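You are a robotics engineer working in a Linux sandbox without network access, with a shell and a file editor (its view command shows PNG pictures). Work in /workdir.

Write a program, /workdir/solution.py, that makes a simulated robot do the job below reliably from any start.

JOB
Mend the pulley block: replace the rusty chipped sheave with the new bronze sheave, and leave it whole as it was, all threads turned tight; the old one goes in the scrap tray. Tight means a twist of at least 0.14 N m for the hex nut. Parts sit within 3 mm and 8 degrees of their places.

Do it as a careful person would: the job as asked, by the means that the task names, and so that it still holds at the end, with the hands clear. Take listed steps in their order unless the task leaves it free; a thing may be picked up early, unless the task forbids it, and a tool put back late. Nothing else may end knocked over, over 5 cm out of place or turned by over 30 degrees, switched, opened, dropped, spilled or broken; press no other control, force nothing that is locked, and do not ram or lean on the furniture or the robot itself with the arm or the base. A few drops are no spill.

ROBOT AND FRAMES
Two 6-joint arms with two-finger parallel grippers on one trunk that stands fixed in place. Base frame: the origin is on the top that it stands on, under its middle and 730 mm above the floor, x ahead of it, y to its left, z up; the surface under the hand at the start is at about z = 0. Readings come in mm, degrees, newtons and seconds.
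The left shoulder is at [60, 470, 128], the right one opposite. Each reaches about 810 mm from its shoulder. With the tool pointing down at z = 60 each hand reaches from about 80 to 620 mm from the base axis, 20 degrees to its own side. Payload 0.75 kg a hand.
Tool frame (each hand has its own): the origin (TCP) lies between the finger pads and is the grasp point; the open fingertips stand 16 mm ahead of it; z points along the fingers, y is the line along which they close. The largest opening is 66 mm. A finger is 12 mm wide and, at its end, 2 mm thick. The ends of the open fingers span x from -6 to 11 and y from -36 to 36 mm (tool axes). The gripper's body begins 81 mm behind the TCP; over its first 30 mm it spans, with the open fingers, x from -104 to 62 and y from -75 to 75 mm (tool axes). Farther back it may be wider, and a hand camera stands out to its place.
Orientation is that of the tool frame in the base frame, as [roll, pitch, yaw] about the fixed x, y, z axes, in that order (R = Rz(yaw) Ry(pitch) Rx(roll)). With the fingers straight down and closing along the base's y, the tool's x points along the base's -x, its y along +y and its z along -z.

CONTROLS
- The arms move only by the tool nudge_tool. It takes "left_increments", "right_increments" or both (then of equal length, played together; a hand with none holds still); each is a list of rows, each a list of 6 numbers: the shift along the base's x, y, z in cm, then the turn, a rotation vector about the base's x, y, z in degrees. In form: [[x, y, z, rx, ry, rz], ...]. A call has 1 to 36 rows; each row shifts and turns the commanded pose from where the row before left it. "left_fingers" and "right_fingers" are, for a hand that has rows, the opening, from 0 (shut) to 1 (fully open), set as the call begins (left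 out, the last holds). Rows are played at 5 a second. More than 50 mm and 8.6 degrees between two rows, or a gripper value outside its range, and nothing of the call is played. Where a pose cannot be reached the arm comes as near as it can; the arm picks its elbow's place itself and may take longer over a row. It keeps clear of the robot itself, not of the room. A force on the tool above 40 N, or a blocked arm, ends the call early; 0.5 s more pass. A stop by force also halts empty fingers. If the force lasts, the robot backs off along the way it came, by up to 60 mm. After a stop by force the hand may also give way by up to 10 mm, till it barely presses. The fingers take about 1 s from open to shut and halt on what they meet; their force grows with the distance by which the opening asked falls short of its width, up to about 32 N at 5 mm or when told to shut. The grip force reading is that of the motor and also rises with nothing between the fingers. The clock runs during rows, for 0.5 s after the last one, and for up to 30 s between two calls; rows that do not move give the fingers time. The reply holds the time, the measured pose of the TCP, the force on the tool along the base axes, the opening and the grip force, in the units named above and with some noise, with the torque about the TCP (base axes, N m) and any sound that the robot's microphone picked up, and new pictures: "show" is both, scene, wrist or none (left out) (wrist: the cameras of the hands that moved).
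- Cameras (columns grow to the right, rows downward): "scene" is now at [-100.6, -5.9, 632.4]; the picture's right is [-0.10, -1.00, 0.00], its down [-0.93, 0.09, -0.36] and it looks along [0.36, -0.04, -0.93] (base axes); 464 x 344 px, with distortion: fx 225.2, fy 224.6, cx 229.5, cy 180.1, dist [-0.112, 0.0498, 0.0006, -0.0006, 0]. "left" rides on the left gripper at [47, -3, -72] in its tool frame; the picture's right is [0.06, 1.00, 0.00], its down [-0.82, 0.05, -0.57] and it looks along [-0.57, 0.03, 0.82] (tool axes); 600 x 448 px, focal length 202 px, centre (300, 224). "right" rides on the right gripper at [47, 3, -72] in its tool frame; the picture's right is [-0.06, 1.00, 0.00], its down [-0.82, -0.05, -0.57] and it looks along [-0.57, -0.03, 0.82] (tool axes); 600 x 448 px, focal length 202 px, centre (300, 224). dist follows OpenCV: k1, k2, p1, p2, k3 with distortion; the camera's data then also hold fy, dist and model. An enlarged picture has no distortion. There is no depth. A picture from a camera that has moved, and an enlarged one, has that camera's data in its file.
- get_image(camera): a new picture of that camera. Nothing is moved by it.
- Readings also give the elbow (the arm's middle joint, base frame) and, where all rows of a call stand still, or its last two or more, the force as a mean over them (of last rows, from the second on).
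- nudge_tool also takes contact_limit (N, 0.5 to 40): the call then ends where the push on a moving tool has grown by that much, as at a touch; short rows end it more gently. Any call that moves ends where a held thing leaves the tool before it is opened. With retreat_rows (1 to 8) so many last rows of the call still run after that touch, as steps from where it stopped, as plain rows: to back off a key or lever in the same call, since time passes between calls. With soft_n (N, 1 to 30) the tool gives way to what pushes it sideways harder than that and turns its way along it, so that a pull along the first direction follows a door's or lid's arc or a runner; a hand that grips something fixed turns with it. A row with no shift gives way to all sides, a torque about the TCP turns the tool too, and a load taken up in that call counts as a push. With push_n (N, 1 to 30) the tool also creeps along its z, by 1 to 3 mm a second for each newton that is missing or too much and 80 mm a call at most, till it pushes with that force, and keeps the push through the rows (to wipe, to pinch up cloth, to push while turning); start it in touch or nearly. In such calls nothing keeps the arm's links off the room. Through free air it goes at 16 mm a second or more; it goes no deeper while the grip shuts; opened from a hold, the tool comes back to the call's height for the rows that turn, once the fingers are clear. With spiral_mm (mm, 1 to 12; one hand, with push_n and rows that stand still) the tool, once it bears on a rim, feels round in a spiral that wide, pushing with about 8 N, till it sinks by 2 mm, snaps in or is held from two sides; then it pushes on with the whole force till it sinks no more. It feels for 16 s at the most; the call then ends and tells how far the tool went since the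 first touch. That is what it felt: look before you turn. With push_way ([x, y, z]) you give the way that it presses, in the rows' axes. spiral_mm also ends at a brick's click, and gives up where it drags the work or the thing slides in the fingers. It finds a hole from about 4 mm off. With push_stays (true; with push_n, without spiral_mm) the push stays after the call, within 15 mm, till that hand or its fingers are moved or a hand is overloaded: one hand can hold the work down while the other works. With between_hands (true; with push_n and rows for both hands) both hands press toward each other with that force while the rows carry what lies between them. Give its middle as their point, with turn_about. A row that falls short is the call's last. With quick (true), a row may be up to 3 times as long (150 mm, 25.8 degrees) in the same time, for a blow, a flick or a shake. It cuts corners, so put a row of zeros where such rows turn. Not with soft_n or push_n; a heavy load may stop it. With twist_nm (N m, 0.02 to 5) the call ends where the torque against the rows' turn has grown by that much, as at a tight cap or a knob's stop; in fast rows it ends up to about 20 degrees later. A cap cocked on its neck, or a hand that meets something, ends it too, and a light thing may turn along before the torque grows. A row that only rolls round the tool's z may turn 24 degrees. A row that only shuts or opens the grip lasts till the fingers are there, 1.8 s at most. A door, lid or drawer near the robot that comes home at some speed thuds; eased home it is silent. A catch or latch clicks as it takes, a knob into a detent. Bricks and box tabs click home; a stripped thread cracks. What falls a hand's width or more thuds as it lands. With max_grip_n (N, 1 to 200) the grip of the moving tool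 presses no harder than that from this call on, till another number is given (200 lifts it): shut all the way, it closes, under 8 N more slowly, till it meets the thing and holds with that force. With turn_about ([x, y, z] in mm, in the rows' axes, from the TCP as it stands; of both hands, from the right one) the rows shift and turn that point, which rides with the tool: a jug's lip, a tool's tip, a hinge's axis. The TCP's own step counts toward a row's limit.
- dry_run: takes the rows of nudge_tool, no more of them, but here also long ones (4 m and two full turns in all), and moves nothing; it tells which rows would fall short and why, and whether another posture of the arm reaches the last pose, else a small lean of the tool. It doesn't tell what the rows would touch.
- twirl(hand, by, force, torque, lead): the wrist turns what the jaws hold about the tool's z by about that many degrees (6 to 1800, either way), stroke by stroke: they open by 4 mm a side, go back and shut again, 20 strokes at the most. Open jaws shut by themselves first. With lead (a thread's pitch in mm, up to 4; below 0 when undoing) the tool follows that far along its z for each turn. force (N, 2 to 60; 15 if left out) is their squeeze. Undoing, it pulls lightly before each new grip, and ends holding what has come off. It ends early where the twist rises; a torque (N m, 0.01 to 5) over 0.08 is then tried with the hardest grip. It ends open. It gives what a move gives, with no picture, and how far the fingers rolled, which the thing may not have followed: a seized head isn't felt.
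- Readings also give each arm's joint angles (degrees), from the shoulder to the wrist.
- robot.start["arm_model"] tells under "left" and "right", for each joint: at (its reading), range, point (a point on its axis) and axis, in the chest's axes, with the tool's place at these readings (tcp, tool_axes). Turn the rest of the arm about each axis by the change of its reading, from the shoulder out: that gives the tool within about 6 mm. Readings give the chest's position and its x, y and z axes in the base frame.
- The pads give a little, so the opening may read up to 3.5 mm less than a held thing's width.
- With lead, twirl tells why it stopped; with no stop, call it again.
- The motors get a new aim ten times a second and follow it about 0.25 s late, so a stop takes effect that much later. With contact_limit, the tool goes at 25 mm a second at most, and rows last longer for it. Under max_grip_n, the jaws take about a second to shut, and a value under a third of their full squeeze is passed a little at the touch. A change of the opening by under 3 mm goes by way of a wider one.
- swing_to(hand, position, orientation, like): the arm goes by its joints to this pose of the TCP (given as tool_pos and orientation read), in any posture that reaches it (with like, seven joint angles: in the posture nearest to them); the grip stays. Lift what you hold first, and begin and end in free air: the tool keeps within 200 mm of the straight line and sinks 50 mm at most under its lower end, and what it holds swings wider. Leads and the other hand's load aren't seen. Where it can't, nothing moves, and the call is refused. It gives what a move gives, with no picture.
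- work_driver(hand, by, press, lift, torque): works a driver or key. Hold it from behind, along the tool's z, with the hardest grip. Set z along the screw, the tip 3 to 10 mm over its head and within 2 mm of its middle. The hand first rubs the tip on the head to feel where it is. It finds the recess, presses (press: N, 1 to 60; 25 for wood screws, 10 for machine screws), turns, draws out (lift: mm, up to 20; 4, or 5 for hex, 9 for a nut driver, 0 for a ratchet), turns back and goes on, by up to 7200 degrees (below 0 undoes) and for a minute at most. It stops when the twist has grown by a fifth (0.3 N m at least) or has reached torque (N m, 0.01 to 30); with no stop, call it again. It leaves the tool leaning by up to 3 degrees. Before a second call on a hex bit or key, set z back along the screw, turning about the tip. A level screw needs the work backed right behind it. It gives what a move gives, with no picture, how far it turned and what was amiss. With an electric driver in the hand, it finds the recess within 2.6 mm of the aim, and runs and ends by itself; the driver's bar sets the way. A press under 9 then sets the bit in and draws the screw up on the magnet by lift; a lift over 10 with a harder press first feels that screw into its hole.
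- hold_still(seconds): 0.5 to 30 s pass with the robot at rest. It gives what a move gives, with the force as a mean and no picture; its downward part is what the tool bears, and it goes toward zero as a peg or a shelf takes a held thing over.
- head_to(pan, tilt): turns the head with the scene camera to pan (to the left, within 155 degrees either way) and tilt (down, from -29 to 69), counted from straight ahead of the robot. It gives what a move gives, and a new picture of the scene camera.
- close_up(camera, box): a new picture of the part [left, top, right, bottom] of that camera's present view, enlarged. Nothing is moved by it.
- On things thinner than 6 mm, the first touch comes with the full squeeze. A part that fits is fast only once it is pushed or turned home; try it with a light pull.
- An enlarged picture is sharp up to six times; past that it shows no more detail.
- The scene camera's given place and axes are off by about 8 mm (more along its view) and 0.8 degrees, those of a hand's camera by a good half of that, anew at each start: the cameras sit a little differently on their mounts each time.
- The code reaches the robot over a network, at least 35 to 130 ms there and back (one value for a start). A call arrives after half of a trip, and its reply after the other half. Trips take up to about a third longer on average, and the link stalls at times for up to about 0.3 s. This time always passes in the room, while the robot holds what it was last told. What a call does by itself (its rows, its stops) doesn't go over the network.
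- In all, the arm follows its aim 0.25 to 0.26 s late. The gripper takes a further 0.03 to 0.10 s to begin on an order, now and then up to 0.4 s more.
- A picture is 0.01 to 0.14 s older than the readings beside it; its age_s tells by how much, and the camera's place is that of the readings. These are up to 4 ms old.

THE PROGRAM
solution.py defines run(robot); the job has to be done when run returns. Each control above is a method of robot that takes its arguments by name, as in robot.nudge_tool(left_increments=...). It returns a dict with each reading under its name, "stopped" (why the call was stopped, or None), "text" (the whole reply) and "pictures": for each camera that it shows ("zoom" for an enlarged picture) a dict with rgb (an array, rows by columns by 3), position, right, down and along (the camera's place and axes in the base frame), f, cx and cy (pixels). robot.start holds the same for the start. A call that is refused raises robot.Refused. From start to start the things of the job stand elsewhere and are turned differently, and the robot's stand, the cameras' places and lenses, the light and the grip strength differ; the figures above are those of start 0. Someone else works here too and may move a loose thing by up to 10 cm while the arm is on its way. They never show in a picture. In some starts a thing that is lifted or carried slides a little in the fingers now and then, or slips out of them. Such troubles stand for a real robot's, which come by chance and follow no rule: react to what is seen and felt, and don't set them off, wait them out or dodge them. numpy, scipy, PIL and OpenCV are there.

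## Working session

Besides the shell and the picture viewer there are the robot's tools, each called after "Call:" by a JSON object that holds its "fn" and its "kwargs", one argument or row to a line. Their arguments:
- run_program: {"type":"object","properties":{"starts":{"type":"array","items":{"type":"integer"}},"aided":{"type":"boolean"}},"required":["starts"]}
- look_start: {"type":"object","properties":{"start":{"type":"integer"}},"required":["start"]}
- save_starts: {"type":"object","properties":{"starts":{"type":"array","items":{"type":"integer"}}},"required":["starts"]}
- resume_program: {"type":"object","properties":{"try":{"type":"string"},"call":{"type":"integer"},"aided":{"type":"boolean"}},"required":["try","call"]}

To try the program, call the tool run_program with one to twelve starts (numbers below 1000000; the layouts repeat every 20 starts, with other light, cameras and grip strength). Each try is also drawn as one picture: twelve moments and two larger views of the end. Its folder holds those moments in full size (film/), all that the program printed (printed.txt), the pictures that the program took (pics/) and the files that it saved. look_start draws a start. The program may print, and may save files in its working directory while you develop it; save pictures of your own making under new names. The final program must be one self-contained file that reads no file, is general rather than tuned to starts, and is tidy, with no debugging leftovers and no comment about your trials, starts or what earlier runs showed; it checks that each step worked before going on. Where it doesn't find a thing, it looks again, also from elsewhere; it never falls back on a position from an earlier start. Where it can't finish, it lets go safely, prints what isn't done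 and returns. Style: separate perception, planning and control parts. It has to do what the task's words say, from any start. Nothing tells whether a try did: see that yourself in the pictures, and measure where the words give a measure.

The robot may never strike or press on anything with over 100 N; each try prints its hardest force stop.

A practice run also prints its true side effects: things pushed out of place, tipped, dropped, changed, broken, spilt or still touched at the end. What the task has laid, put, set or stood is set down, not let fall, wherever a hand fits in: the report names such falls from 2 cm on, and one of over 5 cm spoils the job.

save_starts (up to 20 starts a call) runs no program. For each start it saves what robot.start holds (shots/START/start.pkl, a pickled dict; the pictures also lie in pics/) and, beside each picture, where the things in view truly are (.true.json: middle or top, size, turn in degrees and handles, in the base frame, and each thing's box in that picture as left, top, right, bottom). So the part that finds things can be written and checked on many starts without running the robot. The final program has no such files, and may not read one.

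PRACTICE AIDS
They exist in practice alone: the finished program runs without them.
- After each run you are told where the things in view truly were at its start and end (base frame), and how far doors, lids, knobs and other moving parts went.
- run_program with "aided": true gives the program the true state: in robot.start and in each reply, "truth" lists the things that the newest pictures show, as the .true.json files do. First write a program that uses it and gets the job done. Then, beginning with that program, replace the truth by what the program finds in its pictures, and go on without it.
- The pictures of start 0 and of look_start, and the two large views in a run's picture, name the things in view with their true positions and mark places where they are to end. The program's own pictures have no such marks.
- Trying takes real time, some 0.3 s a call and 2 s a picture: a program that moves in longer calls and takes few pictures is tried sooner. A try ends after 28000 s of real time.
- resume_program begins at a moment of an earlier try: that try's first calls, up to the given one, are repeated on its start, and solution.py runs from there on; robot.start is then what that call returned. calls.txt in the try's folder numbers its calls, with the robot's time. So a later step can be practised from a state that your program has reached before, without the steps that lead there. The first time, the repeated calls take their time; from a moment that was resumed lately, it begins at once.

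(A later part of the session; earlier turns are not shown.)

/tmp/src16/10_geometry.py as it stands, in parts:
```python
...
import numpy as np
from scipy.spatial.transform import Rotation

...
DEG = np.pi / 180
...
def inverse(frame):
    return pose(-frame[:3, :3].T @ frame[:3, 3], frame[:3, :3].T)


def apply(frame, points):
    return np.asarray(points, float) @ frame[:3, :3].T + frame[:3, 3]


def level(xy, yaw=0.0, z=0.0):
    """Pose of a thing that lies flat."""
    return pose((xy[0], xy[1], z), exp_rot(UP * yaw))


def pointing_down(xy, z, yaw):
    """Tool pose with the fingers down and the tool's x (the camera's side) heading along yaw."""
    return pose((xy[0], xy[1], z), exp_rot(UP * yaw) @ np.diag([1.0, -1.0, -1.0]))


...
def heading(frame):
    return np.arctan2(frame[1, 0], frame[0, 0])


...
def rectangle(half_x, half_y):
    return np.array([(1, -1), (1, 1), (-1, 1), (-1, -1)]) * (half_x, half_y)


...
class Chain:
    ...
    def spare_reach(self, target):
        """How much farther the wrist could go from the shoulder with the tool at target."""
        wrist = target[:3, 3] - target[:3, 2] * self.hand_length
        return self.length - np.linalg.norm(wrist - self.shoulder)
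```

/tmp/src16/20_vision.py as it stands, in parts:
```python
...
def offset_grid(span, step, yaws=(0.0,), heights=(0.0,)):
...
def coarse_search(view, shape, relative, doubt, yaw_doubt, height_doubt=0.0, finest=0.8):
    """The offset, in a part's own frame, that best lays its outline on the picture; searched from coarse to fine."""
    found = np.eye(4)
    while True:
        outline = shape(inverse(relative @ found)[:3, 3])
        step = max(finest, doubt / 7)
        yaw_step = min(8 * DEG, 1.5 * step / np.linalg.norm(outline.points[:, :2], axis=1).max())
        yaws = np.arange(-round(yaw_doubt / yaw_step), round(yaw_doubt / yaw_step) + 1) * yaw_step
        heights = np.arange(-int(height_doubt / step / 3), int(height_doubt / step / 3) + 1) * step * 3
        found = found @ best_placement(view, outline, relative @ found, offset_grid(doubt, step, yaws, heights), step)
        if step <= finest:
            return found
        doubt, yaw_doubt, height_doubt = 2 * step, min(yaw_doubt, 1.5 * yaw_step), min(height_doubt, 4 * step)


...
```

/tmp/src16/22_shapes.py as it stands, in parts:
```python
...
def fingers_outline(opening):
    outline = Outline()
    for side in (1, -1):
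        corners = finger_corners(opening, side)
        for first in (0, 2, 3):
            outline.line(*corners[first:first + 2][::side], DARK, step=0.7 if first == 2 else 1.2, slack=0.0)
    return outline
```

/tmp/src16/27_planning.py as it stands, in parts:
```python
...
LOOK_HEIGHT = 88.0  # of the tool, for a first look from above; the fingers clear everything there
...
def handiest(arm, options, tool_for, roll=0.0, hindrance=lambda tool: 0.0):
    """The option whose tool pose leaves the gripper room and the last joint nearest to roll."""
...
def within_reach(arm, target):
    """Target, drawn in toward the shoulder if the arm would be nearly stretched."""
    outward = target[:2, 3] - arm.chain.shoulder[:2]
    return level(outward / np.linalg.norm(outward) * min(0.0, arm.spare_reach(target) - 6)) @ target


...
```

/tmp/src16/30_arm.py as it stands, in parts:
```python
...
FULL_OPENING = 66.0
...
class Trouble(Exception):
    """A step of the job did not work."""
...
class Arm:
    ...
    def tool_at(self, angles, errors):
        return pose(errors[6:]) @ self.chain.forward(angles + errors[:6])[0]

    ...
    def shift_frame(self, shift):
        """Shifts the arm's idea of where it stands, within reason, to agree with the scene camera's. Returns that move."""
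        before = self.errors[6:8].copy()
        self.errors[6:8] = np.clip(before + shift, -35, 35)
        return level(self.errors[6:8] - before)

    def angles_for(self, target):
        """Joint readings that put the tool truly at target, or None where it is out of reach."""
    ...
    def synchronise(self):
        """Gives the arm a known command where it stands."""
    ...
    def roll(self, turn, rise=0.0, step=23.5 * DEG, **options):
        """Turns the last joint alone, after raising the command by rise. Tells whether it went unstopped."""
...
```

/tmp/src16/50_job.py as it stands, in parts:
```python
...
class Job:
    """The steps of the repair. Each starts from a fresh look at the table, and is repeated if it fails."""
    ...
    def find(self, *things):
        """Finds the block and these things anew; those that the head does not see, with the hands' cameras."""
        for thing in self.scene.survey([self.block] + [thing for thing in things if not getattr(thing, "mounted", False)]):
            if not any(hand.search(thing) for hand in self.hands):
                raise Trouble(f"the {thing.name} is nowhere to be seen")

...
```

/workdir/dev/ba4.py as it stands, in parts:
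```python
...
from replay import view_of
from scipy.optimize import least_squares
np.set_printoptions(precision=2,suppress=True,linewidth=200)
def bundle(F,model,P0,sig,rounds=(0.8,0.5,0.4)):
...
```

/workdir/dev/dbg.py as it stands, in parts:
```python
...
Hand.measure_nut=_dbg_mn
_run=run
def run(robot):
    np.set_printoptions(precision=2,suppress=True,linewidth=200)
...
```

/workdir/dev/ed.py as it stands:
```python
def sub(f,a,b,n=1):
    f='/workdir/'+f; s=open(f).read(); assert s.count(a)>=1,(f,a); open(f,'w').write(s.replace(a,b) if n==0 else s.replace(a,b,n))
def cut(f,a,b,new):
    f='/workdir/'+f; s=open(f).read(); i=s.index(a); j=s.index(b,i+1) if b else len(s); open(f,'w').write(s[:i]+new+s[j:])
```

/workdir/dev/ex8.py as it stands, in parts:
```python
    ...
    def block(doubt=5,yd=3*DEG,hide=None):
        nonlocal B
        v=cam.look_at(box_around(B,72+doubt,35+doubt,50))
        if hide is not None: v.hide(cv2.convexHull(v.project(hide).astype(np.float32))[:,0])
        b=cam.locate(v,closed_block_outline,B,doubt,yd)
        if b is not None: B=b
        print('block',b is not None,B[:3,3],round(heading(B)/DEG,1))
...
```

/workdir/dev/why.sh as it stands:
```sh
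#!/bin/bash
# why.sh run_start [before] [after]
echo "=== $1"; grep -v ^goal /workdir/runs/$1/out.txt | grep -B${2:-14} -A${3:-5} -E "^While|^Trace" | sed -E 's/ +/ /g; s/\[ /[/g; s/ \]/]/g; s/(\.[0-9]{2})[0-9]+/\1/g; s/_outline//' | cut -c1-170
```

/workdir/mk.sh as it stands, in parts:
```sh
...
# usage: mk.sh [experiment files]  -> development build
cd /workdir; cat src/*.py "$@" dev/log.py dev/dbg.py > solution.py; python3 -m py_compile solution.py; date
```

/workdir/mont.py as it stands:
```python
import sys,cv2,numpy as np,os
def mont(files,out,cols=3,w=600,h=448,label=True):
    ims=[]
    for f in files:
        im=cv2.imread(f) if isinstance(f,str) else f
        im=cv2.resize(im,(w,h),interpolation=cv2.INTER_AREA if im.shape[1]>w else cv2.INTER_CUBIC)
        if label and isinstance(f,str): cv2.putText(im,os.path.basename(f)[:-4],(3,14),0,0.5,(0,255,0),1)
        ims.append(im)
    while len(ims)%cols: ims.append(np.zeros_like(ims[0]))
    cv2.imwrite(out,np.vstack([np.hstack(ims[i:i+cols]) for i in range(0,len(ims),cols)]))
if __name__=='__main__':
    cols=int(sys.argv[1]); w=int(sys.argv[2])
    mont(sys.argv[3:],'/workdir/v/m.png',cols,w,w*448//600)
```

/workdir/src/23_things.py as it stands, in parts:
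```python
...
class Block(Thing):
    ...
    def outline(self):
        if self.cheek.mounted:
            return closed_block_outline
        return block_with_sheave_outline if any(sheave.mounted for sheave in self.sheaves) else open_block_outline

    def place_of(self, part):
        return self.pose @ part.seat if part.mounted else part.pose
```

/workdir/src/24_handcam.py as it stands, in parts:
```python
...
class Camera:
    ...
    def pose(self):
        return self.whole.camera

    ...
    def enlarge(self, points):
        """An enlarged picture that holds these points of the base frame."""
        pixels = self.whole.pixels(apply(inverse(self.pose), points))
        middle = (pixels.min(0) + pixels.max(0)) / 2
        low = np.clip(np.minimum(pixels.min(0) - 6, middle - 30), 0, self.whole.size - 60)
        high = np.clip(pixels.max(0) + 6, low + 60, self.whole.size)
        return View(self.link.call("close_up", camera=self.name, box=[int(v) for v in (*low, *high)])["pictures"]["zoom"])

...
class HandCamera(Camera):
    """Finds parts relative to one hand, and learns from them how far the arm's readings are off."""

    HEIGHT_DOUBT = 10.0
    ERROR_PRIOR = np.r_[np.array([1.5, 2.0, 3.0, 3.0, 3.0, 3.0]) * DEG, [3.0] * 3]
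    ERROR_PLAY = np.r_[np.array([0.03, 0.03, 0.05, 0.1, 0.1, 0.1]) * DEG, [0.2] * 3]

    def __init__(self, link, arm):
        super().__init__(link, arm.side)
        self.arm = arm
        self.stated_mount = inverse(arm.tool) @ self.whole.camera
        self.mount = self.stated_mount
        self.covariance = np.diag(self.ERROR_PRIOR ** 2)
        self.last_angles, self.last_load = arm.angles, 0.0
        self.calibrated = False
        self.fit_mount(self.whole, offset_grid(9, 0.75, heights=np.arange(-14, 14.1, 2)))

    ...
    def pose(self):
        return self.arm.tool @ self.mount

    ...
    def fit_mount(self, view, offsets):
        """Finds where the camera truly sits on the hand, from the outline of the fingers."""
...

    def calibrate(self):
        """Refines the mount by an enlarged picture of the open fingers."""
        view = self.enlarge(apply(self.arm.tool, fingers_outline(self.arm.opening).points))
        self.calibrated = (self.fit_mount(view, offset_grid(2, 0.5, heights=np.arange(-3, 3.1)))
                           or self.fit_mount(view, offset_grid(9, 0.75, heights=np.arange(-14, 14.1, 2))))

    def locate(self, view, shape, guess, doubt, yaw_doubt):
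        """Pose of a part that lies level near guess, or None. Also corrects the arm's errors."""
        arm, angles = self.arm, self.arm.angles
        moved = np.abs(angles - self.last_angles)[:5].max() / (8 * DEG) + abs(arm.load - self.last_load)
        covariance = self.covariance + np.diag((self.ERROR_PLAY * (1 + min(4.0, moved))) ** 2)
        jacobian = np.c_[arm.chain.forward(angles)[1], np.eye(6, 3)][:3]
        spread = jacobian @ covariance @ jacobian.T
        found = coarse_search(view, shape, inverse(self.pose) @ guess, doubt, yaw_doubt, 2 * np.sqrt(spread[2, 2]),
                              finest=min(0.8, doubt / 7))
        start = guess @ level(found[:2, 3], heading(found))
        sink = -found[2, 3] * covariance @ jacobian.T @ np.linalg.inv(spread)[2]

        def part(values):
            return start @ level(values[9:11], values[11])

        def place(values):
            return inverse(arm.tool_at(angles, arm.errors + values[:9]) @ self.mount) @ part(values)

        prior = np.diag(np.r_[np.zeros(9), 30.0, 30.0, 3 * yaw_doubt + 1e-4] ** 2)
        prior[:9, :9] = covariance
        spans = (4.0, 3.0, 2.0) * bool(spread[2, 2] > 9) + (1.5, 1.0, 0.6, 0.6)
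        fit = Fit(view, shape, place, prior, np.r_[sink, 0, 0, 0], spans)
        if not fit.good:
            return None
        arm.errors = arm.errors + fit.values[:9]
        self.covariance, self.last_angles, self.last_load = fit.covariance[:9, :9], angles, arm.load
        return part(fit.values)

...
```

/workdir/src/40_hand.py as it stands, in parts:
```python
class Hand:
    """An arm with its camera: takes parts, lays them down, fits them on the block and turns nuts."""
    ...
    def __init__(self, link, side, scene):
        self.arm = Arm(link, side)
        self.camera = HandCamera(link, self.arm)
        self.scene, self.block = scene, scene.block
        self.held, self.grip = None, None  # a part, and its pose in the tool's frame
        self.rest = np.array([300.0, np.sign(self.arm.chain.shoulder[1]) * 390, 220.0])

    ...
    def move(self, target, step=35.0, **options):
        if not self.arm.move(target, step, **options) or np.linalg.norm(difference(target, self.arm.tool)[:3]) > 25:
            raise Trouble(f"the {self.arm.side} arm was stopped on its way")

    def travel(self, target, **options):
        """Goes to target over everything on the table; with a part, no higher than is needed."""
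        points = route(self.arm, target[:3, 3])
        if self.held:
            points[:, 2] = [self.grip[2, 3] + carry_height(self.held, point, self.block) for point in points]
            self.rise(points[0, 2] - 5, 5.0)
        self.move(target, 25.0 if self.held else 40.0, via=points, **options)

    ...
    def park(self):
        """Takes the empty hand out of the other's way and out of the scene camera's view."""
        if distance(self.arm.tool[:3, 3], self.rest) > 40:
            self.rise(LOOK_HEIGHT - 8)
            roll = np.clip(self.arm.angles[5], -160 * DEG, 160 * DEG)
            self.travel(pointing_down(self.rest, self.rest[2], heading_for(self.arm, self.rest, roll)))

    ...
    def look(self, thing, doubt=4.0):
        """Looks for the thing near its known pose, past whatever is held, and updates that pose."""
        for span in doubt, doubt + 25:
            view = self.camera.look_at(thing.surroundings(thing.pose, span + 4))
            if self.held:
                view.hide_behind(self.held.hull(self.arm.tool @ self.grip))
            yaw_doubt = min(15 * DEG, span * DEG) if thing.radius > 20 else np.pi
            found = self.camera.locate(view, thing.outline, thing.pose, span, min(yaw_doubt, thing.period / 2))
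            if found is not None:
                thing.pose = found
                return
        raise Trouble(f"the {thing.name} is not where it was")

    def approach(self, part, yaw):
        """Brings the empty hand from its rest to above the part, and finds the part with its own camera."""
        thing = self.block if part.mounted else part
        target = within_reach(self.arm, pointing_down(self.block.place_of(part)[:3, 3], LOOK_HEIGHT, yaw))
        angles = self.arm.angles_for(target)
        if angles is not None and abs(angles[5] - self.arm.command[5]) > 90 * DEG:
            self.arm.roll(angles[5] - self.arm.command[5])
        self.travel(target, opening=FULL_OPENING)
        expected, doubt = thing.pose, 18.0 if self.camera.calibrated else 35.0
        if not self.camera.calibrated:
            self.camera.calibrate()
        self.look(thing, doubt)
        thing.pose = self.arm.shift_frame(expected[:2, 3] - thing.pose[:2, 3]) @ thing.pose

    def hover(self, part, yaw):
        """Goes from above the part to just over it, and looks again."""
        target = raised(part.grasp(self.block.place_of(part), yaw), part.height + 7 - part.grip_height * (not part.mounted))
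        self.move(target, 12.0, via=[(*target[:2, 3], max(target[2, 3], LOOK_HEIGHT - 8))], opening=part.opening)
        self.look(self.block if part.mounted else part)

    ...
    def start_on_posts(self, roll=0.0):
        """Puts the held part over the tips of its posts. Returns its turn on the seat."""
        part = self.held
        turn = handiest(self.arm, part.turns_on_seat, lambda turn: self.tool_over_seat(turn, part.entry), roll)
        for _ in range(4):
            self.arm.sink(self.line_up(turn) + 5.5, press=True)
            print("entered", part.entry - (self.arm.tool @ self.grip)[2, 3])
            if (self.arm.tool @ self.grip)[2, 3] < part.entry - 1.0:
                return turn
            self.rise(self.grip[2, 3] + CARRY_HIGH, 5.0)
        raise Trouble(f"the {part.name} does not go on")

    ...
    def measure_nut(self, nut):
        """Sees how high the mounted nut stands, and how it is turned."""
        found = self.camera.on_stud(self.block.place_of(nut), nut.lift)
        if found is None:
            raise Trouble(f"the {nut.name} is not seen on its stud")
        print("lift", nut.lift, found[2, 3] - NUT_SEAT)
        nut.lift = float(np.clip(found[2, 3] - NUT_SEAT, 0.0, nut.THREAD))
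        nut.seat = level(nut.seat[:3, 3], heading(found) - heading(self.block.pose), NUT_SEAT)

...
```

```bash
cd /workdir && PYTHONPATH=$PYTHONPATH:dev python3 - <<'EOF'
from ed import *
sub('src/10_geometry.py','from scipy.spatial','from scipy.optimize import least_squares\nfrom scipy.spatial')
sub('src/24_handcam.py','''        self.calibrated = False
        self.fit_mount(''','''        self.fit_mount(''')
cut('src/24_handcam.py','    def calibrate(self):','    def locate(','''    def refine_mount(self):
        """Refines the mount by an enlarged picture of the open fingers."""
        view = self.enlarge(apply(self.arm.tool, fingers_outline(self.arm.opening).points))
        if not self.fit_mount(view, offset_grid(2, 0.5, heights=np.arange(-3, 3.1))):
            self.fit_mount(view, offset_grid(9, 0.75, heights=np.arange(-14, 14.1, 2)))

    def doubt_errors(self):
        self.covariance = np.diag(self.ERROR_PRIOR ** 2)

    def reconcile(self, sightings):
        """Corrects the arm's errors so that sightings (joint readings, place in the tool's frame) of a point agree."""
        arm, weight = self.arm, np.linalg.cholesky(np.linalg.inv(self.covariance)).T

        def misses(change):
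            places = np.array([apply(arm.tool_at(angles, arm.errors + change), point) for angles, point in sightings])
            return np.r_[weight @ change, (places - places.mean(0) * (1, 1, 0)).ravel() / 0.5]

        result = least_squares(misses, np.zeros(9), x_scale=self.ERROR_PRIOR)
        arm.errors, self.covariance = arm.errors + result.x, np.linalg.inv(result.jac.T @ result.jac)

''')
sub('src/40_hand.py','''        self.held, self.grip = None, None  # a part''','''        self.calibrated = False
        self.held, self.grip = None, None  # a part''')
cut('src/40_hand.py','    def approach(self','    def hover(','''    def calibrate(self, thing):
        """Learns how far the camera's mount and the arm's readings are off, by looking at a thing from several places."""
        def viewpoint(turn, step=(0, 0)):
            above = pointing_down(thing.pose[:3, 3], LOOK_HEIGHT + 5, heading(expected) + turn)
            return within_reach(self.arm, above @ level(step))

        expected, sightings = thing.pose, []
        turn = handiest(self.arm, (0.0, np.pi), viewpoint)
        self.travel(viewpoint(turn), opening=FULL_OPENING)
        self.camera.refine_mount()
        self.camera.doubt_errors()
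        self.look(thing, 35.0)
        self.camera.doubt_errors()
        for step in rectangle(30, 22):
            self.move(viewpoint(turn, step))
            self.look(thing, 10.0)
            sightings.append((self.arm.angles, apply(inverse(self.arm.tool), thing.pose[:3, 3])))
        self.camera.reconcile(sightings)
        self.arm.shift_frame(expected[:2, 3] - apply(self.arm.tool, sightings[-1][1])[:2])
        thing.pose, self.calibrated = expected, True

    def approach(self, part, yaw):
        """Brings the empty hand from its rest to above the part, and finds the part with its own camera."""
        thing = self.block if part.mounted else part
        if not self.calibrated:
            self.calibrate(self.block if spare_reach(self.arm, [self.block.pose[:3, 3]]) > 20 else thing)
        target = within_reach(self.arm, pointing_down(self.block.place_of(part)[:3, 3], LOOK_HEIGHT, yaw))
        angles = self.arm.angles_for(target)
        if angles is not None and abs(angles[5] - self.arm.command[5]) > 90 * DEG:
            self.arm.roll(angles[5] - self.arm.command[5])
        self.travel(target, opening=FULL_OPENING)
        expected = thing.pose
        self.look(thing, 18.0)
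        thing.pose = self.arm.shift_frame(expected[:2, 3] - thing.pose[:2, 3]) @ thing.pose

''')
EOF
cat > dev/ex13.py <<'EOF'

def run(robot):
    job=Job(robot)
    for hand in job.hands: hand.arm.synchronise()
    job.park()
    for hand in job.hands:
        arm=hand.arm; job.find(job.scene.new); b=job.block
        sp=spare_reach(arm,[b.pose[:3,3]])
        if sp<20: continue
        hand.calibrate(b)
        print('ERR',arm.side,round(sp),arm.errors[:6]/DEG,arm.errors[6:],np.sqrt(np.diag(hand.camera.covariance))[:6]/DEG)
        yaw=heading(arm.tool)
        for step in (0,0),(-22,66),(0,0),(-22,-66),(0,0):
            hand.move(within_reach(arm,pointing_down(b.pose[:3,3],86,yaw)@level(step)),15.0)
            p=b.pose; hand.look(b,10.0); print('RES',step,(b.pose-p)[:2,3],arm.errors[:6]/DEG)
        hand.park()
EOF
python3 dev/lint.py | head -3; ./mk.sh dev/ex13.py
```

```text
unused local roll_range angles
unknown attrs ['Refused', 'jac', 'x']
never used []
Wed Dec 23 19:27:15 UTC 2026
```

Call:
{"fn": "run_program", "kwargs": {
  "starts": [21,25,26,28,15],
  "aided": true
}}

```text
start 21: the program ran to its end; ended at 69 s after 54 calls; force stops 0; side effects: none; picture: runs/019_start21/film.png
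truly, at the start (base frame, mm): hook block middle [324.0, -54.0, 26.0], turned -117.0 degrees; new bronze sheave middle [199.0, 251.0, 10.0], turned 140.0 degrees; upper cheek middle [344.0, -12.0, 35.0], turned -117.0 degrees; hex nut middle [365.0, 29.0, 44.0], turned -117.0 degrees; hex nut middle [323.0, -53.0, 44.0], turned -117.0 degrees; rusty chipped sheave middle [344.0, -12.0, 17.0], turned -117.0 degrees; scrap top [115.0, -251.0, 4.0], turned -52.0 degrees; spanner middle [301.0, 147.0, 4.0], turned 0.0 degrees; scrap tray middle [115.0, -251.0, 13.0], turned -52.0 degrees; pulley block leaflet middle [610.0, -56.0, 133.0], turned -98.0 degrees
truly, at the end (base frame, mm): hook block middle [324.0, -54.0, 26.0], turned -117.0 degrees; new bronze sheave middle [199.0, 251.0, 10.0], turned 140.0 degrees; upper cheek middle [344.0, -12.0, 35.0], turned -117.0 degrees; hex nut middle [365.0, 29.0, 44.0], turned -117.0 degrees; hex nut middle [323.0, -53.0, 44.0], turned -117.0 degrees; rusty chipped sheave middle [344.0, -12.0, 17.0], turned -117.0 degrees; scrap top [115.0, -251.0, 4.0], turned -52.0 degrees; scrap tray middle [115.0, -251.0, 13.0], turned -52.0 degrees; spanner middle [301.0, 147.0, 4.0], turned 0.0 degrees; hank of rope middle [670.0, 380.0, 44.0], turned -78.0 degrees

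start 25: the program ran to its end; ended at 41 s after 32 calls; force stops 0; side effects: none; picture: runs/019_start25/film.png
truly, at the start (base frame, mm): hook block middle [173.0, 77.0, 26.0], turned -87.0 degrees; new bronze sheave middle [320.0, 94.0, 10.0], turned 106.0 degrees; upper cheek middle [169.0, 123.0, 35.0], turned -87.0 degrees; rusty chipped sheave middle [169.0, 123.0, 17.0], turned -87.0 degrees; scrap top [339.0, -123.0, 4.0], turned -124.0 degrees; scrap tray middle [339.0, -123.0, 13.0], turned -124.0 degrees; spanner middle [315.0, 274.0, 4.0], turned -4.0 degrees; pulley block leaflet middle [671.0, 131.0, 133.0], turned -98.0 degrees
truly, at the end (base frame, mm): hook block middle [173.0, 77.0, 26.0], turned -87.0 degrees; new bronze sheave middle [320.0, 94.0, 10.0], turned 106.0 degrees; upper cheek middle [169.0, 123.0, 35.0], turned -87.0 degrees; rusty chipped sheave middle [169.0, 123.0, 17.0], turned -87.0 degrees; scrap top [339.0, -123.0, 4.0], turned -124.0 degrees; spanner middle [315.0, 274.0, 4.0], turned -4.0 degrees; scrap tray middle [339.0, -123.0, 13.0], turned -124.0 degrees

start 26: the program ran to its end; ended at 78 s after 65 calls; force stops 0; side effects: none; picture: runs/019_start26/film.png
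truly, at the start (base frame, mm): hook block middle [253.0, 7.0, 26.0], turned -148.0 degrees; new bronze sheave middle [187.0, 282.0, 10.0], turned -28.0 degrees; upper cheek middle [292.0, 33.0, 35.0], turned -148.0 degrees; hex nut middle [331.0, 58.0, 44.0], turned -148.0 degrees; hex nut middle [253.0, 9.0, 44.0], turned -148.0 degrees; rusty chipped sheave middle [292.0, 33.0, 17.0], turned -148.0 degrees; scrap top [289.0, -268.0, 4.0], turned -105.0 degrees; spanner middle [257.0, 145.0, 4.0], turned 9.0 degrees; scrap tray middle [289.0, -268.0, 13.0], turned -105.0 degrees; pulley block leaflet middle [608.0, -13.0, 133.0], turned -99.0 degrees
truly, at the end (base frame, mm): hook block middle [253.0, 7.0, 26.0], turned -148.0 degrees; new bronze sheave middle [187.0, 282.0, 10.0], turned -28.0 degrees; upper cheek middle [292.0, 33.0, 35.0], turned -148.0 degrees; hex nut middle [331.0, 58.0, 44.0], turned -148.0 degrees; hex nut middle [253.0, 9.0, 44.0], turned -148.0 degrees; rusty chipped sheave middle [292.0, 33.0, 17.0], turned -148.0 degrees; scrap top [289.0, -268.0, 4.0], turned -105.0 degrees; scrap tray middle [289.0, -268.0, 13.0], turned -105.0 degrees; spanner middle [257.0, 145.0, 4.0], turned 9.0 degrees

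start 28: the program ran to its end; ended at 42 s after 32 calls; force stops 0; side effects: none; picture: runs/019_start28/film.png
truly, at the start (base frame, mm): hook block middle [406.0, -119.0, 26.0], turned -99.0 degrees; new bronze sheave middle [301.0, 128.0, 10.0], turned -165.0 degrees; upper cheek middle [411.0, -73.0, 35.0], turned -99.0 degrees; hex nut middle [418.0, -27.0, 44.0], turned -99.0 degrees; hex nut middle [404.0, -118.0, 44.0], turned -99.0 degrees; rusty chipped sheave middle [411.0, -73.0, 17.0], turned -99.0 degrees; scrap top [184.0, -128.0, 4.0], turned -84.0 degrees; spanner middle [221.0, 39.0, 4.0], turned -5.0 degrees; scrap tray middle [184.0, -128.0, 13.0], turned -84.0 degrees; pulley block leaflet middle [631.0, -243.0, 133.0], turned -76.0 degrees
truly, at the end (base frame, mm): hook block middle [406.0, -119.0, 26.0], turned -99.0 degrees; new bronze sheave middle [301.0, 128.0, 10.0], turned -165.0 degrees; upper cheek middle [411.0, -73.0, 35.0], turned -99.0 degrees; hex nut middle [418.0, -27.0, 44.0], turned -99.0 degrees; hex nut middle [404.0, -118.0, 44.0], turned -99.0 degrees; rusty chipped sheave middle [411.0, -73.0, 17.0], turned -99.0 degrees; scrap top [184.0, -128.0, 4.0], turned -84.0 degrees; scrap tray middle [184.0, -128.0, 13.0], turned -84.0 degrees; pulley block leaflet middle [631.0, -243.0, 133.0], turned -76.0 degrees; spanner middle [221.0, 39.0, 4.0], turned -5.0 degrees

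start 15: the program ran to its end; ended at 71 s after 54 calls; force stops 0; side effects: none; picture: runs/019_start15/film.png
truly, at the start (base frame, mm): hook block middle [173.0, -12.0, 26.0], turned -59.0 degrees; new bronze sheave middle [100.0, 297.0, 10.0], turned 7.0 degrees; upper cheek middle [147.0, 27.0, 35.0], turned -59.0 degrees; scrap top [241.0, -260.0, 4.0], turned -110.0 degrees; pulley block leaflet middle [478.0, -4.0, 133.0], turned -89.0 degrees; scrap tray middle [241.0, -260.0, 13.0], turned -110.0 degrees; spanner middle [197.0, 143.0, 4.0], turned 5.0 degrees
truly, at the end (base frame, mm): hook block middle [173.0, -12.0, 26.0], turned -59.0 degrees; new bronze sheave middle [100.0, 297.0, 10.0], turned 7.0 degrees; upper cheek middle [147.0, 27.0, 35.0], turned -59.0 degrees; hex nut middle [123.0, 66.0, 44.0], turned -59.0 degrees; hex nut middle [171.0, -13.0, 44.0], turned -59.0 degrees; scrap top [241.0, -260.0, 4.0], turned -110.0 degrees; scrap tray middle [241.0, -260.0, 13.0], turned -110.0 degrees; spanner middle [197.0, 143.0, 4.0], turned 5.0 degrees; hank of rope middle [620.0, 430.0, 44.0], turned -78.0 degrees; pulley block leaflet middle [478.0, -4.0, 133.0], turned -89.0 degrees
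```

```bash
cd /workdir && for f in runs/019*/out.txt; do echo $f $(grep -o 'closed_block_outline n=.*' $f | sed 's/.*share=//' | tr '\n' ' '); grep -E '^(ERR|RES|Trace|.*Error|.*Trouble)' $f; done
```

```text
runs/019_start15/out.txt 0.96 0.96 0.93 0.95 0.96 0.98 0.97 0.95 0.98 0.98 0.97 0.93 0.97 0.94 0.94 0.97 0.98 0.96 0.94 0.97 1.00 0.96
ERR left 130 [ 0.08 -0.06  0.09 -1.18  0.16  0.38] [-8.7   0.46  0.63] [1.19 0.34 0.64 0.15 0.49 0.4 ]
RES (0, 0) [-0.55 -0.44] [ 0.07 -0.05  0.07 -1.07  0.24  0.4 ]
RES (-22, 66) [-0.07  0.11] [ 0.07 -0.05  0.1  -1.02  0.16  0.41]
RES (0, 0) [-0.23 -0.15] [ 0.07 -0.05  0.08 -0.98  0.17  0.41]
RES (-22, -66) [1.35 0.16] [ 0.08 -0.07  0.07 -1.24  0.16  0.4 ]
RES (0, 0) [-0.91  0.28] [ 0.07 -0.07  0.08 -1.09  0.22  0.4 ]
ERR right 76 [-0.07  0.06 -0.01  1.12 -2.02  5.88] [-13.68   0.12   0.52] [1.14 0.29 0.49 0.17 0.42 0.37]
RES (0, 0) [ 0.25 -0.11] [-0.07  0.06 -0.01  1.02 -2.04  5.89]
RES (-22, 66) [0.7  0.05] [-0.05  0.06  0.03  0.87 -2.08  5.9 ]
RES (0, 0) [-0.39  0.13] [-0.06  0.03  0.    0.95 -2.1   5.9 ]
RES (-22, -66) [-0.19 -0.99] [-0.06  0.02  0.03  0.9  -1.88  5.9 ]
RES (0, 0) [-0.42  0.59] [-0.07  0.02  0.02  1.1  -2.04  5.9 ]
runs/019_start21/out.txt 0.90 0.95 0.92 0.95 0.96 0.97 0.93 0.97 0.95 0.93 0.92 0.88 0.96 0.92 0.92 0.97 0.98 0.94 0.93 0.96 0.96 0.96
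ERR left 28 [-0.21  0.04 -0.07  2.94 -0.33 -3.5 ] [ 2.38 10.07 -0.55] [1.09 0.36 0.47 0.15 0.42 0.46]
RES (0, 0) [-0.42  0.06] [-0.21  0.05 -0.08  2.96 -0.25 -3.5 ]
RES (-22, 66) [-0.08  0.78] [-0.21  0.07 -0.05  2.95 -0.16 -3.5 ]
RES (0, 0) [ 0.15 -0.04] [-0.21  0.06 -0.08  2.88 -0.1  -3.5 ]
RES (-22, -66) [ 1.14 -0.86] [-0.2   0.05 -0.04  2.63 -0.36 -3.5 ]
RES (0, 0) [-0.85  1.24] [-0.2  -0.   -0.04  2.8  -0.12 -3.51]
ERR right 42 [-0.41 -0.11 -0.37  4.51 -0.25 -6.67] [ 3.23 -5.14 -0.25] [1.1  0.28 0.36 0.15 0.35 0.42]
RES (0, 0) [-0.08  0.51] [-0.42 -0.11 -0.37  4.56 -0.35 -6.67]
RES (-22, 66) [ 0.81 -1.1 ] [-0.39 -0.14 -0.39  4.27 -0.3  -6.67]
RES (0, 0) [-0.2  0.7] [-0.4  -0.14 -0.36  4.41 -0.32 -6.67]
RES (-22, -66) [-0.73  0.1 ] [-0.41 -0.16 -0.36  4.57 -0.16 -6.67]
RES (0, 0) [0.21 0.46] [-0.41 -0.15 -0.35  4.55 -0.37 -6.67]
runs/019_start25/out.txt 0.94 0.96 0.94 0.96 0.95 0.94 0.96 0.92 0.96 0.94 0.96 0.94
ERR left 200 [ 0.01 -0.04 -0.37 -0.21  0.1   0.26] [  1.13 -10.38   0.24] [1.27 0.37 0.69 0.15 0.57 0.4 ]
RES (0, 0) [-0.28  0.17] [ 0.01 -0.03 -0.39 -0.15  0.15  0.28]
RES (-22, 66) [-0.49 -0.26] [-0.    0.02 -0.38 -0.03  0.15  0.3 ]
RES (0, 0) [ 0.26 -0.46] [ 0.    0.03 -0.43 -0.04  0.13  0.3 ]
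RES (-22, -66) [ 1.48 -0.2 ] [ 0.01 -0.01 -0.46 -0.28  0.01  0.29]
RES (0, 0) [-1.1   0.49] [ 0.01  0.   -0.42 -0.18  0.14  0.29]
runs/019_start26/out.txt 0.73 0.23 0.23 0.09 0.10 0.14 0.96 0.92 0.96 0.99 0.98 0.95 0.90 0.94 0.96 0.95 0.70 0.71 0.31 0.35 0.11 0.15 0.14 0.96 0.90 0.92 0.96 0.96 0.96 0.91 0.96 0.93 0.95
ERR left 69 [ 0.5   0.66 -0.57 -5.42 -0.43 -4.68] [ -2.71 -23.94  -0.52] [1.15 0.44 0.71 0.15 0.52 0.42]
RES (0, 0) [-0.15  0.37] [ 0.5   0.69 -0.6  -5.45 -0.33 -4.69]
RES (-22, 66) [-0.45  0.3 ] [ 0.5   0.69 -0.59 -5.38 -0.24 -4.69]
RES (0, 0) [0.17 0.04] [ 0.5   0.69 -0.58 -5.4  -0.25 -4.69]
RES (-22, -66) [ 1.28 -1.08] [ 0.5   0.59 -0.48 -5.63 -0.64 -4.71]
RES (0, 0) [-1.05  1.47] [ 0.5   0.51 -0.46 -5.48 -0.27 -4.71]
ERR right 38 [-0.21 -0.04  0.07  2.4   1.45  1.63] [ 19.29 -19.64  -0.39] [1.09 0.33 0.38 0.16 0.37 0.42]
RES (0, 0) [-0.51  0.03] [-0.21 -0.03  0.07  2.48  1.5   1.62]
RES (-22, 66) [ 0.32 -0.87] [-0.2  -0.02  0.09  2.32  1.61  1.63]
RES (0, 0) [-0.12  0.93] [-0.21 -0.03  0.06  2.43  1.51  1.63]
RES (-22, -66) [0.08 0.24] [-0.21 -0.03  0.06  2.48  1.49  1.63]
RES (0, 0) [-0.21 -0.01] [-0.22 -0.02  0.06  2.5   1.47  1.63]
runs/019_start28/out.txt 0.89 0.90 0.97 0.95 0.88 0.98 0.99 0.98 0.98 0.99 0.97 0.98
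ERR right 57 [-0.29 -0.21 -0.15  3.51 -0.46  0.53] [  2.48 -15.12  -0.37] [1.11 0.27 0.38 0.17 0.36 0.38]
RES (0, 0) [-0.59 -0.28] [-0.29 -0.2  -0.14  3.57 -0.39  0.52]
RES (-22, 66) [ 0.85 -0.31] [-0.28 -0.2  -0.15  3.35 -0.44  0.53]
RES (0, 0) [-0.56  0.17] [-0.29 -0.2  -0.15  3.48 -0.37  0.52]
RES (-22, -66) [-0.53  0.29] [-0.29 -0.22 -0.15  3.61 -0.31  0.52]
RES (0, 0) [-0.29 -0.42] [-0.29 -0.21 -0.13  3.59 -0.28  0.52]
```

```bash
cd /workdir && for r in 018_start20 018_start24; do dev/why.sh $r 7 1 | grep -v '^goal' | cut -c1-150; grep survey runs/$r/out.txt | tail -3; done; ls runs/019_start26/fit_00[5-9]*
```

```text
=== 018_start20
STEP screw the second nut tight 587.6
 [414] fit closed_block n=288 share=0.81
 [415] fit loose_nut n=95 share=0.90
 [415] survey [('pulley block', (112.0, 86.0, -79)), ('second nut', (168.0, 185.0, -109))] missing []
 [417] l move to [167.5 184.6 88.] err [0.4 -1.4 1.5] [-0.2 -0.3 -0.1] F [-0.7 2.3 0.] w 66.0 
 [418] fit loose_nut n=40 share=0.40
 [419] fit loose_nut n=34 share=0.34
While trying to screw the second nut tight: the second nut is not where it was.
 [420] l move to [300. 390. 220.] err [-2.2 -0.7 -3.6] [0. 0.6 -0.3] F [2. -1.4 -1.2] w 66.0 
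STEP screw the second nut tight 596.2
 [422] fit closed_block n=286 share=0.81
 [423] fit loose_nut n=93 share=0.89
 [423] survey [('pulley block', (112.0, 86.0, -79)), ('second nut', (168.0, 185.0, -109))] missing []
 [424] l move to [167.5 184.6 88.] err [1.4 -0.9 0.7] [-0.4 -0.2 0.1] F [-1.1 3.9 -1.7] w 66.0 
 [425] fit loose_nut n=46 share=0.46
 [426] fit loose_nut n=30 share=0.30
While trying to screw the second nut tight: the second nut is not where it was.
 [427] l move to [300. 390. 220.] err [-1.6 -0.6 -0.3] [0.2 0.1 -0.2] F [-3.9 0.1 -5.5] w 66.0 
   [415] survey [('pulley block', (112.0, 86.0, -79)), ('second nut', (168.0, 185.0, -109))] missing []
   [423] survey [('pulley block', (112.0, 86.0, -79)), ('second nut', (168.0, 185.0, -109))] missing []
   [430] survey [('pulley block', (112.0, 86.0, -79)), ('second nut', (168.0, 185.0, -109))] missing []
=== 018_start24
STEP screw the second nut tight 584.7
 [378] fit closed_block n=320 share=0.94
 [379] fit loose_nut n=98 share=0.98
 [379] survey [('pulley block', (190.0, -26.0, -57)), ('second nut', (224.0, 74.0, -103))] missing []
 [380] l move to [223.7 74.5 88.] err [0.5 1. 1.2] [-0. -0.2 -0.1] F [-3.7 5.6 -1.6] w 66.0 
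 [381] fit loose_nut n=38 share=0.38
 [382] fit loose_nut n=32 share=0.30
While trying to screw the second nut tight: the second nut is not where it was.
 [383] l move to [300. 390. 220.] err [-1.7 -4.8 -1.] [-0.1 0.1 0.] F [1.6 -1.8 0.2] w 66.0 
   [267] survey [('pulley block', (189.0, -24.0, -55)), ('first nut', (150.0, -125.0, 38))] missing []
   [379] survey [('pulley block', (190.0, -26.0, -57)), ('second nut', (224.0, 74.0, -103))] missing []
   [386] survey [('pulley block', (190.0, -26.0, -57)), ('second nut', (224.0, 74.0, -103))] missing []
runs/019_start26/fit_006_003.jpg
runs/019_start26/fit_007_004.jpg
runs/019_start26/fit_008_005.jpg
runs/019_start26/fit_009_006.jpg
```

```bash
cd /workdir && python3 mont.py 3 500 runs/018_start20/fit_418_*.jpg runs/018_start20/fit_425_*.jpg runs/018_start20/fit_426_*.jpg runs/018_start24/fit_381_*.jpg runs/018_start24/fit_382_*.jpg runs/019_start26/fit_006_003.jpg
```

```text
(no output)
```

View /workdir/v/m.png

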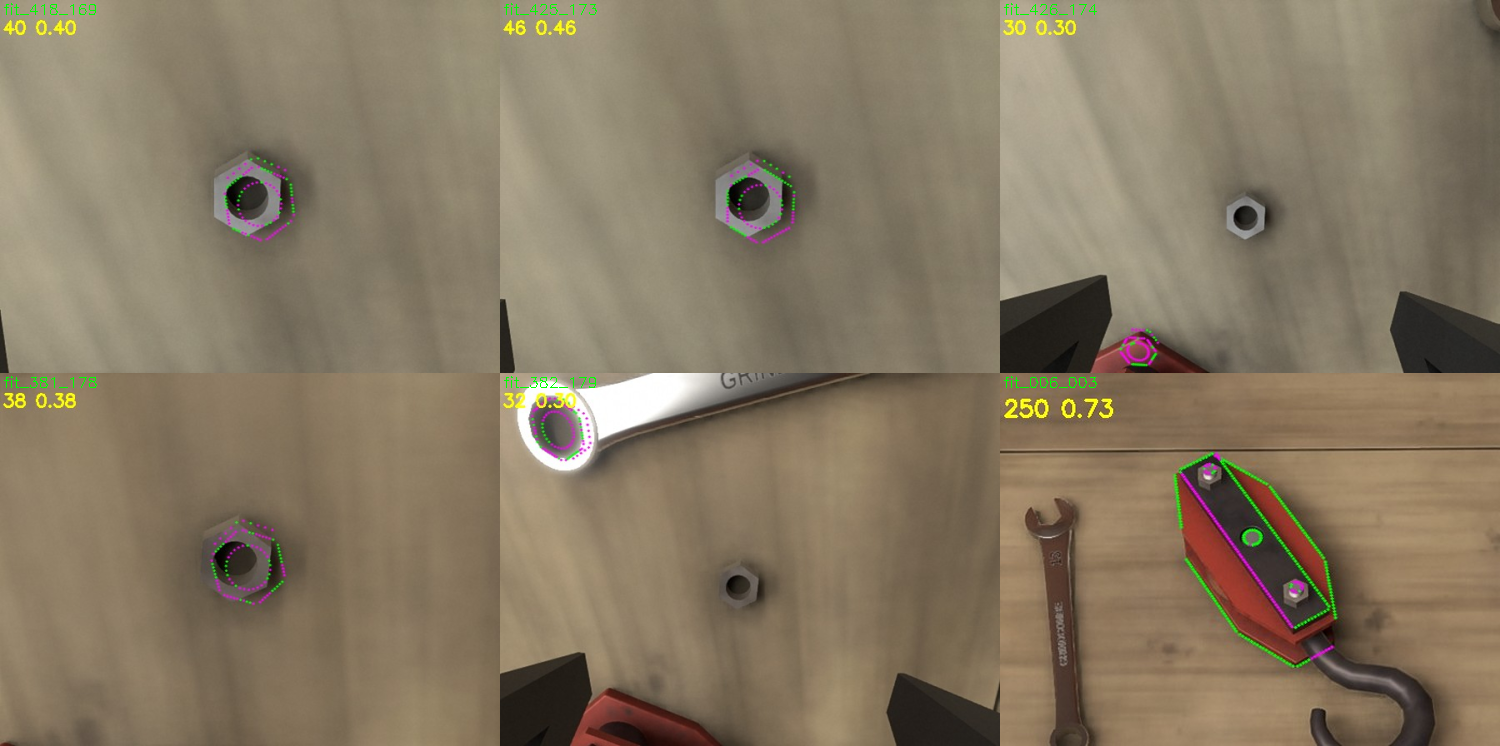

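```bash
cd /workdir && PYTHONPATH=$PYTHONPATH:dev python3 - <<'EOF'
from ed import *
sub('src/20_vision.py','''        step = max(finest, doubt / 7)
        yaw_step = min(8 * DEG, 1.5 * step / np.linalg.norm(outline.points[:, :2], axis=1).max())
''','''        radius = np.linalg.norm(outline.points[:, :2], axis=1).max()
        step = max(finest, min(doubt, radius) / 7)
        yaw_step = min(8 * DEG, 1.5 * step / radius)
''')
sub('src/24_handcam.py','np.array([1.5, 2.0, 3.0, 3.0, 3.0, 3.0]) * DEG, [3.0] * 3]','np.array([0.8, 1.0, 1.2, 3.5, 3.0, 4.0]) * DEG, [3.0] * 3]')
sub('src/40_hand.py','''                thing.pose = found
                return
        raise Trouble''','''                thing.pose = found
                return
        self.calibrated &= thing is not self.block
        raise Trouble''')
sub('src/40_hand.py','''        if found is None:
            raise Trouble(f"the {nut.name} is not seen on its stud")''','''        if found is None:
            self.calibrated = False
            raise Trouble(f"the {nut.name} is not seen on its stud")''')
sub('src/40_hand.py','''        raise Trouble(f"the {part.name} does not go on")''','''        self.calibrated = False
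        raise Trouble(f"the {part.name} does not go on")''')
sub('dev/dbg.py','_run=run\n','''_st=HandCamera.stud
def _dbg_st(self,guess,*a):
    r=_st(self,guess,*a); print(f"   [{_ROBOT[0]._n}] stud off",None if r is None else (r-guess)[:2,3]); return r
HandCamera.stud=_dbg_st
_cal=Hand.calibrate
def _dbg_cal(self,thing):
    _cal(self,thing); print(f"   [{_ROBOT[0]._n}] calibrated {self.arm.side} on {thing.name}",self.arm.errors[:6]/DEG,self.arm.errors[6:])
Hand.calibrate=_dbg_cal
_run=run
''')
EOF
python3 dev/lint.py | head -3; ./mk.sh
```

```text
unused local roll_range angles
unknown attrs ['Refused', 'jac', 'x']
never used []
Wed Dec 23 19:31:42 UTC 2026
```

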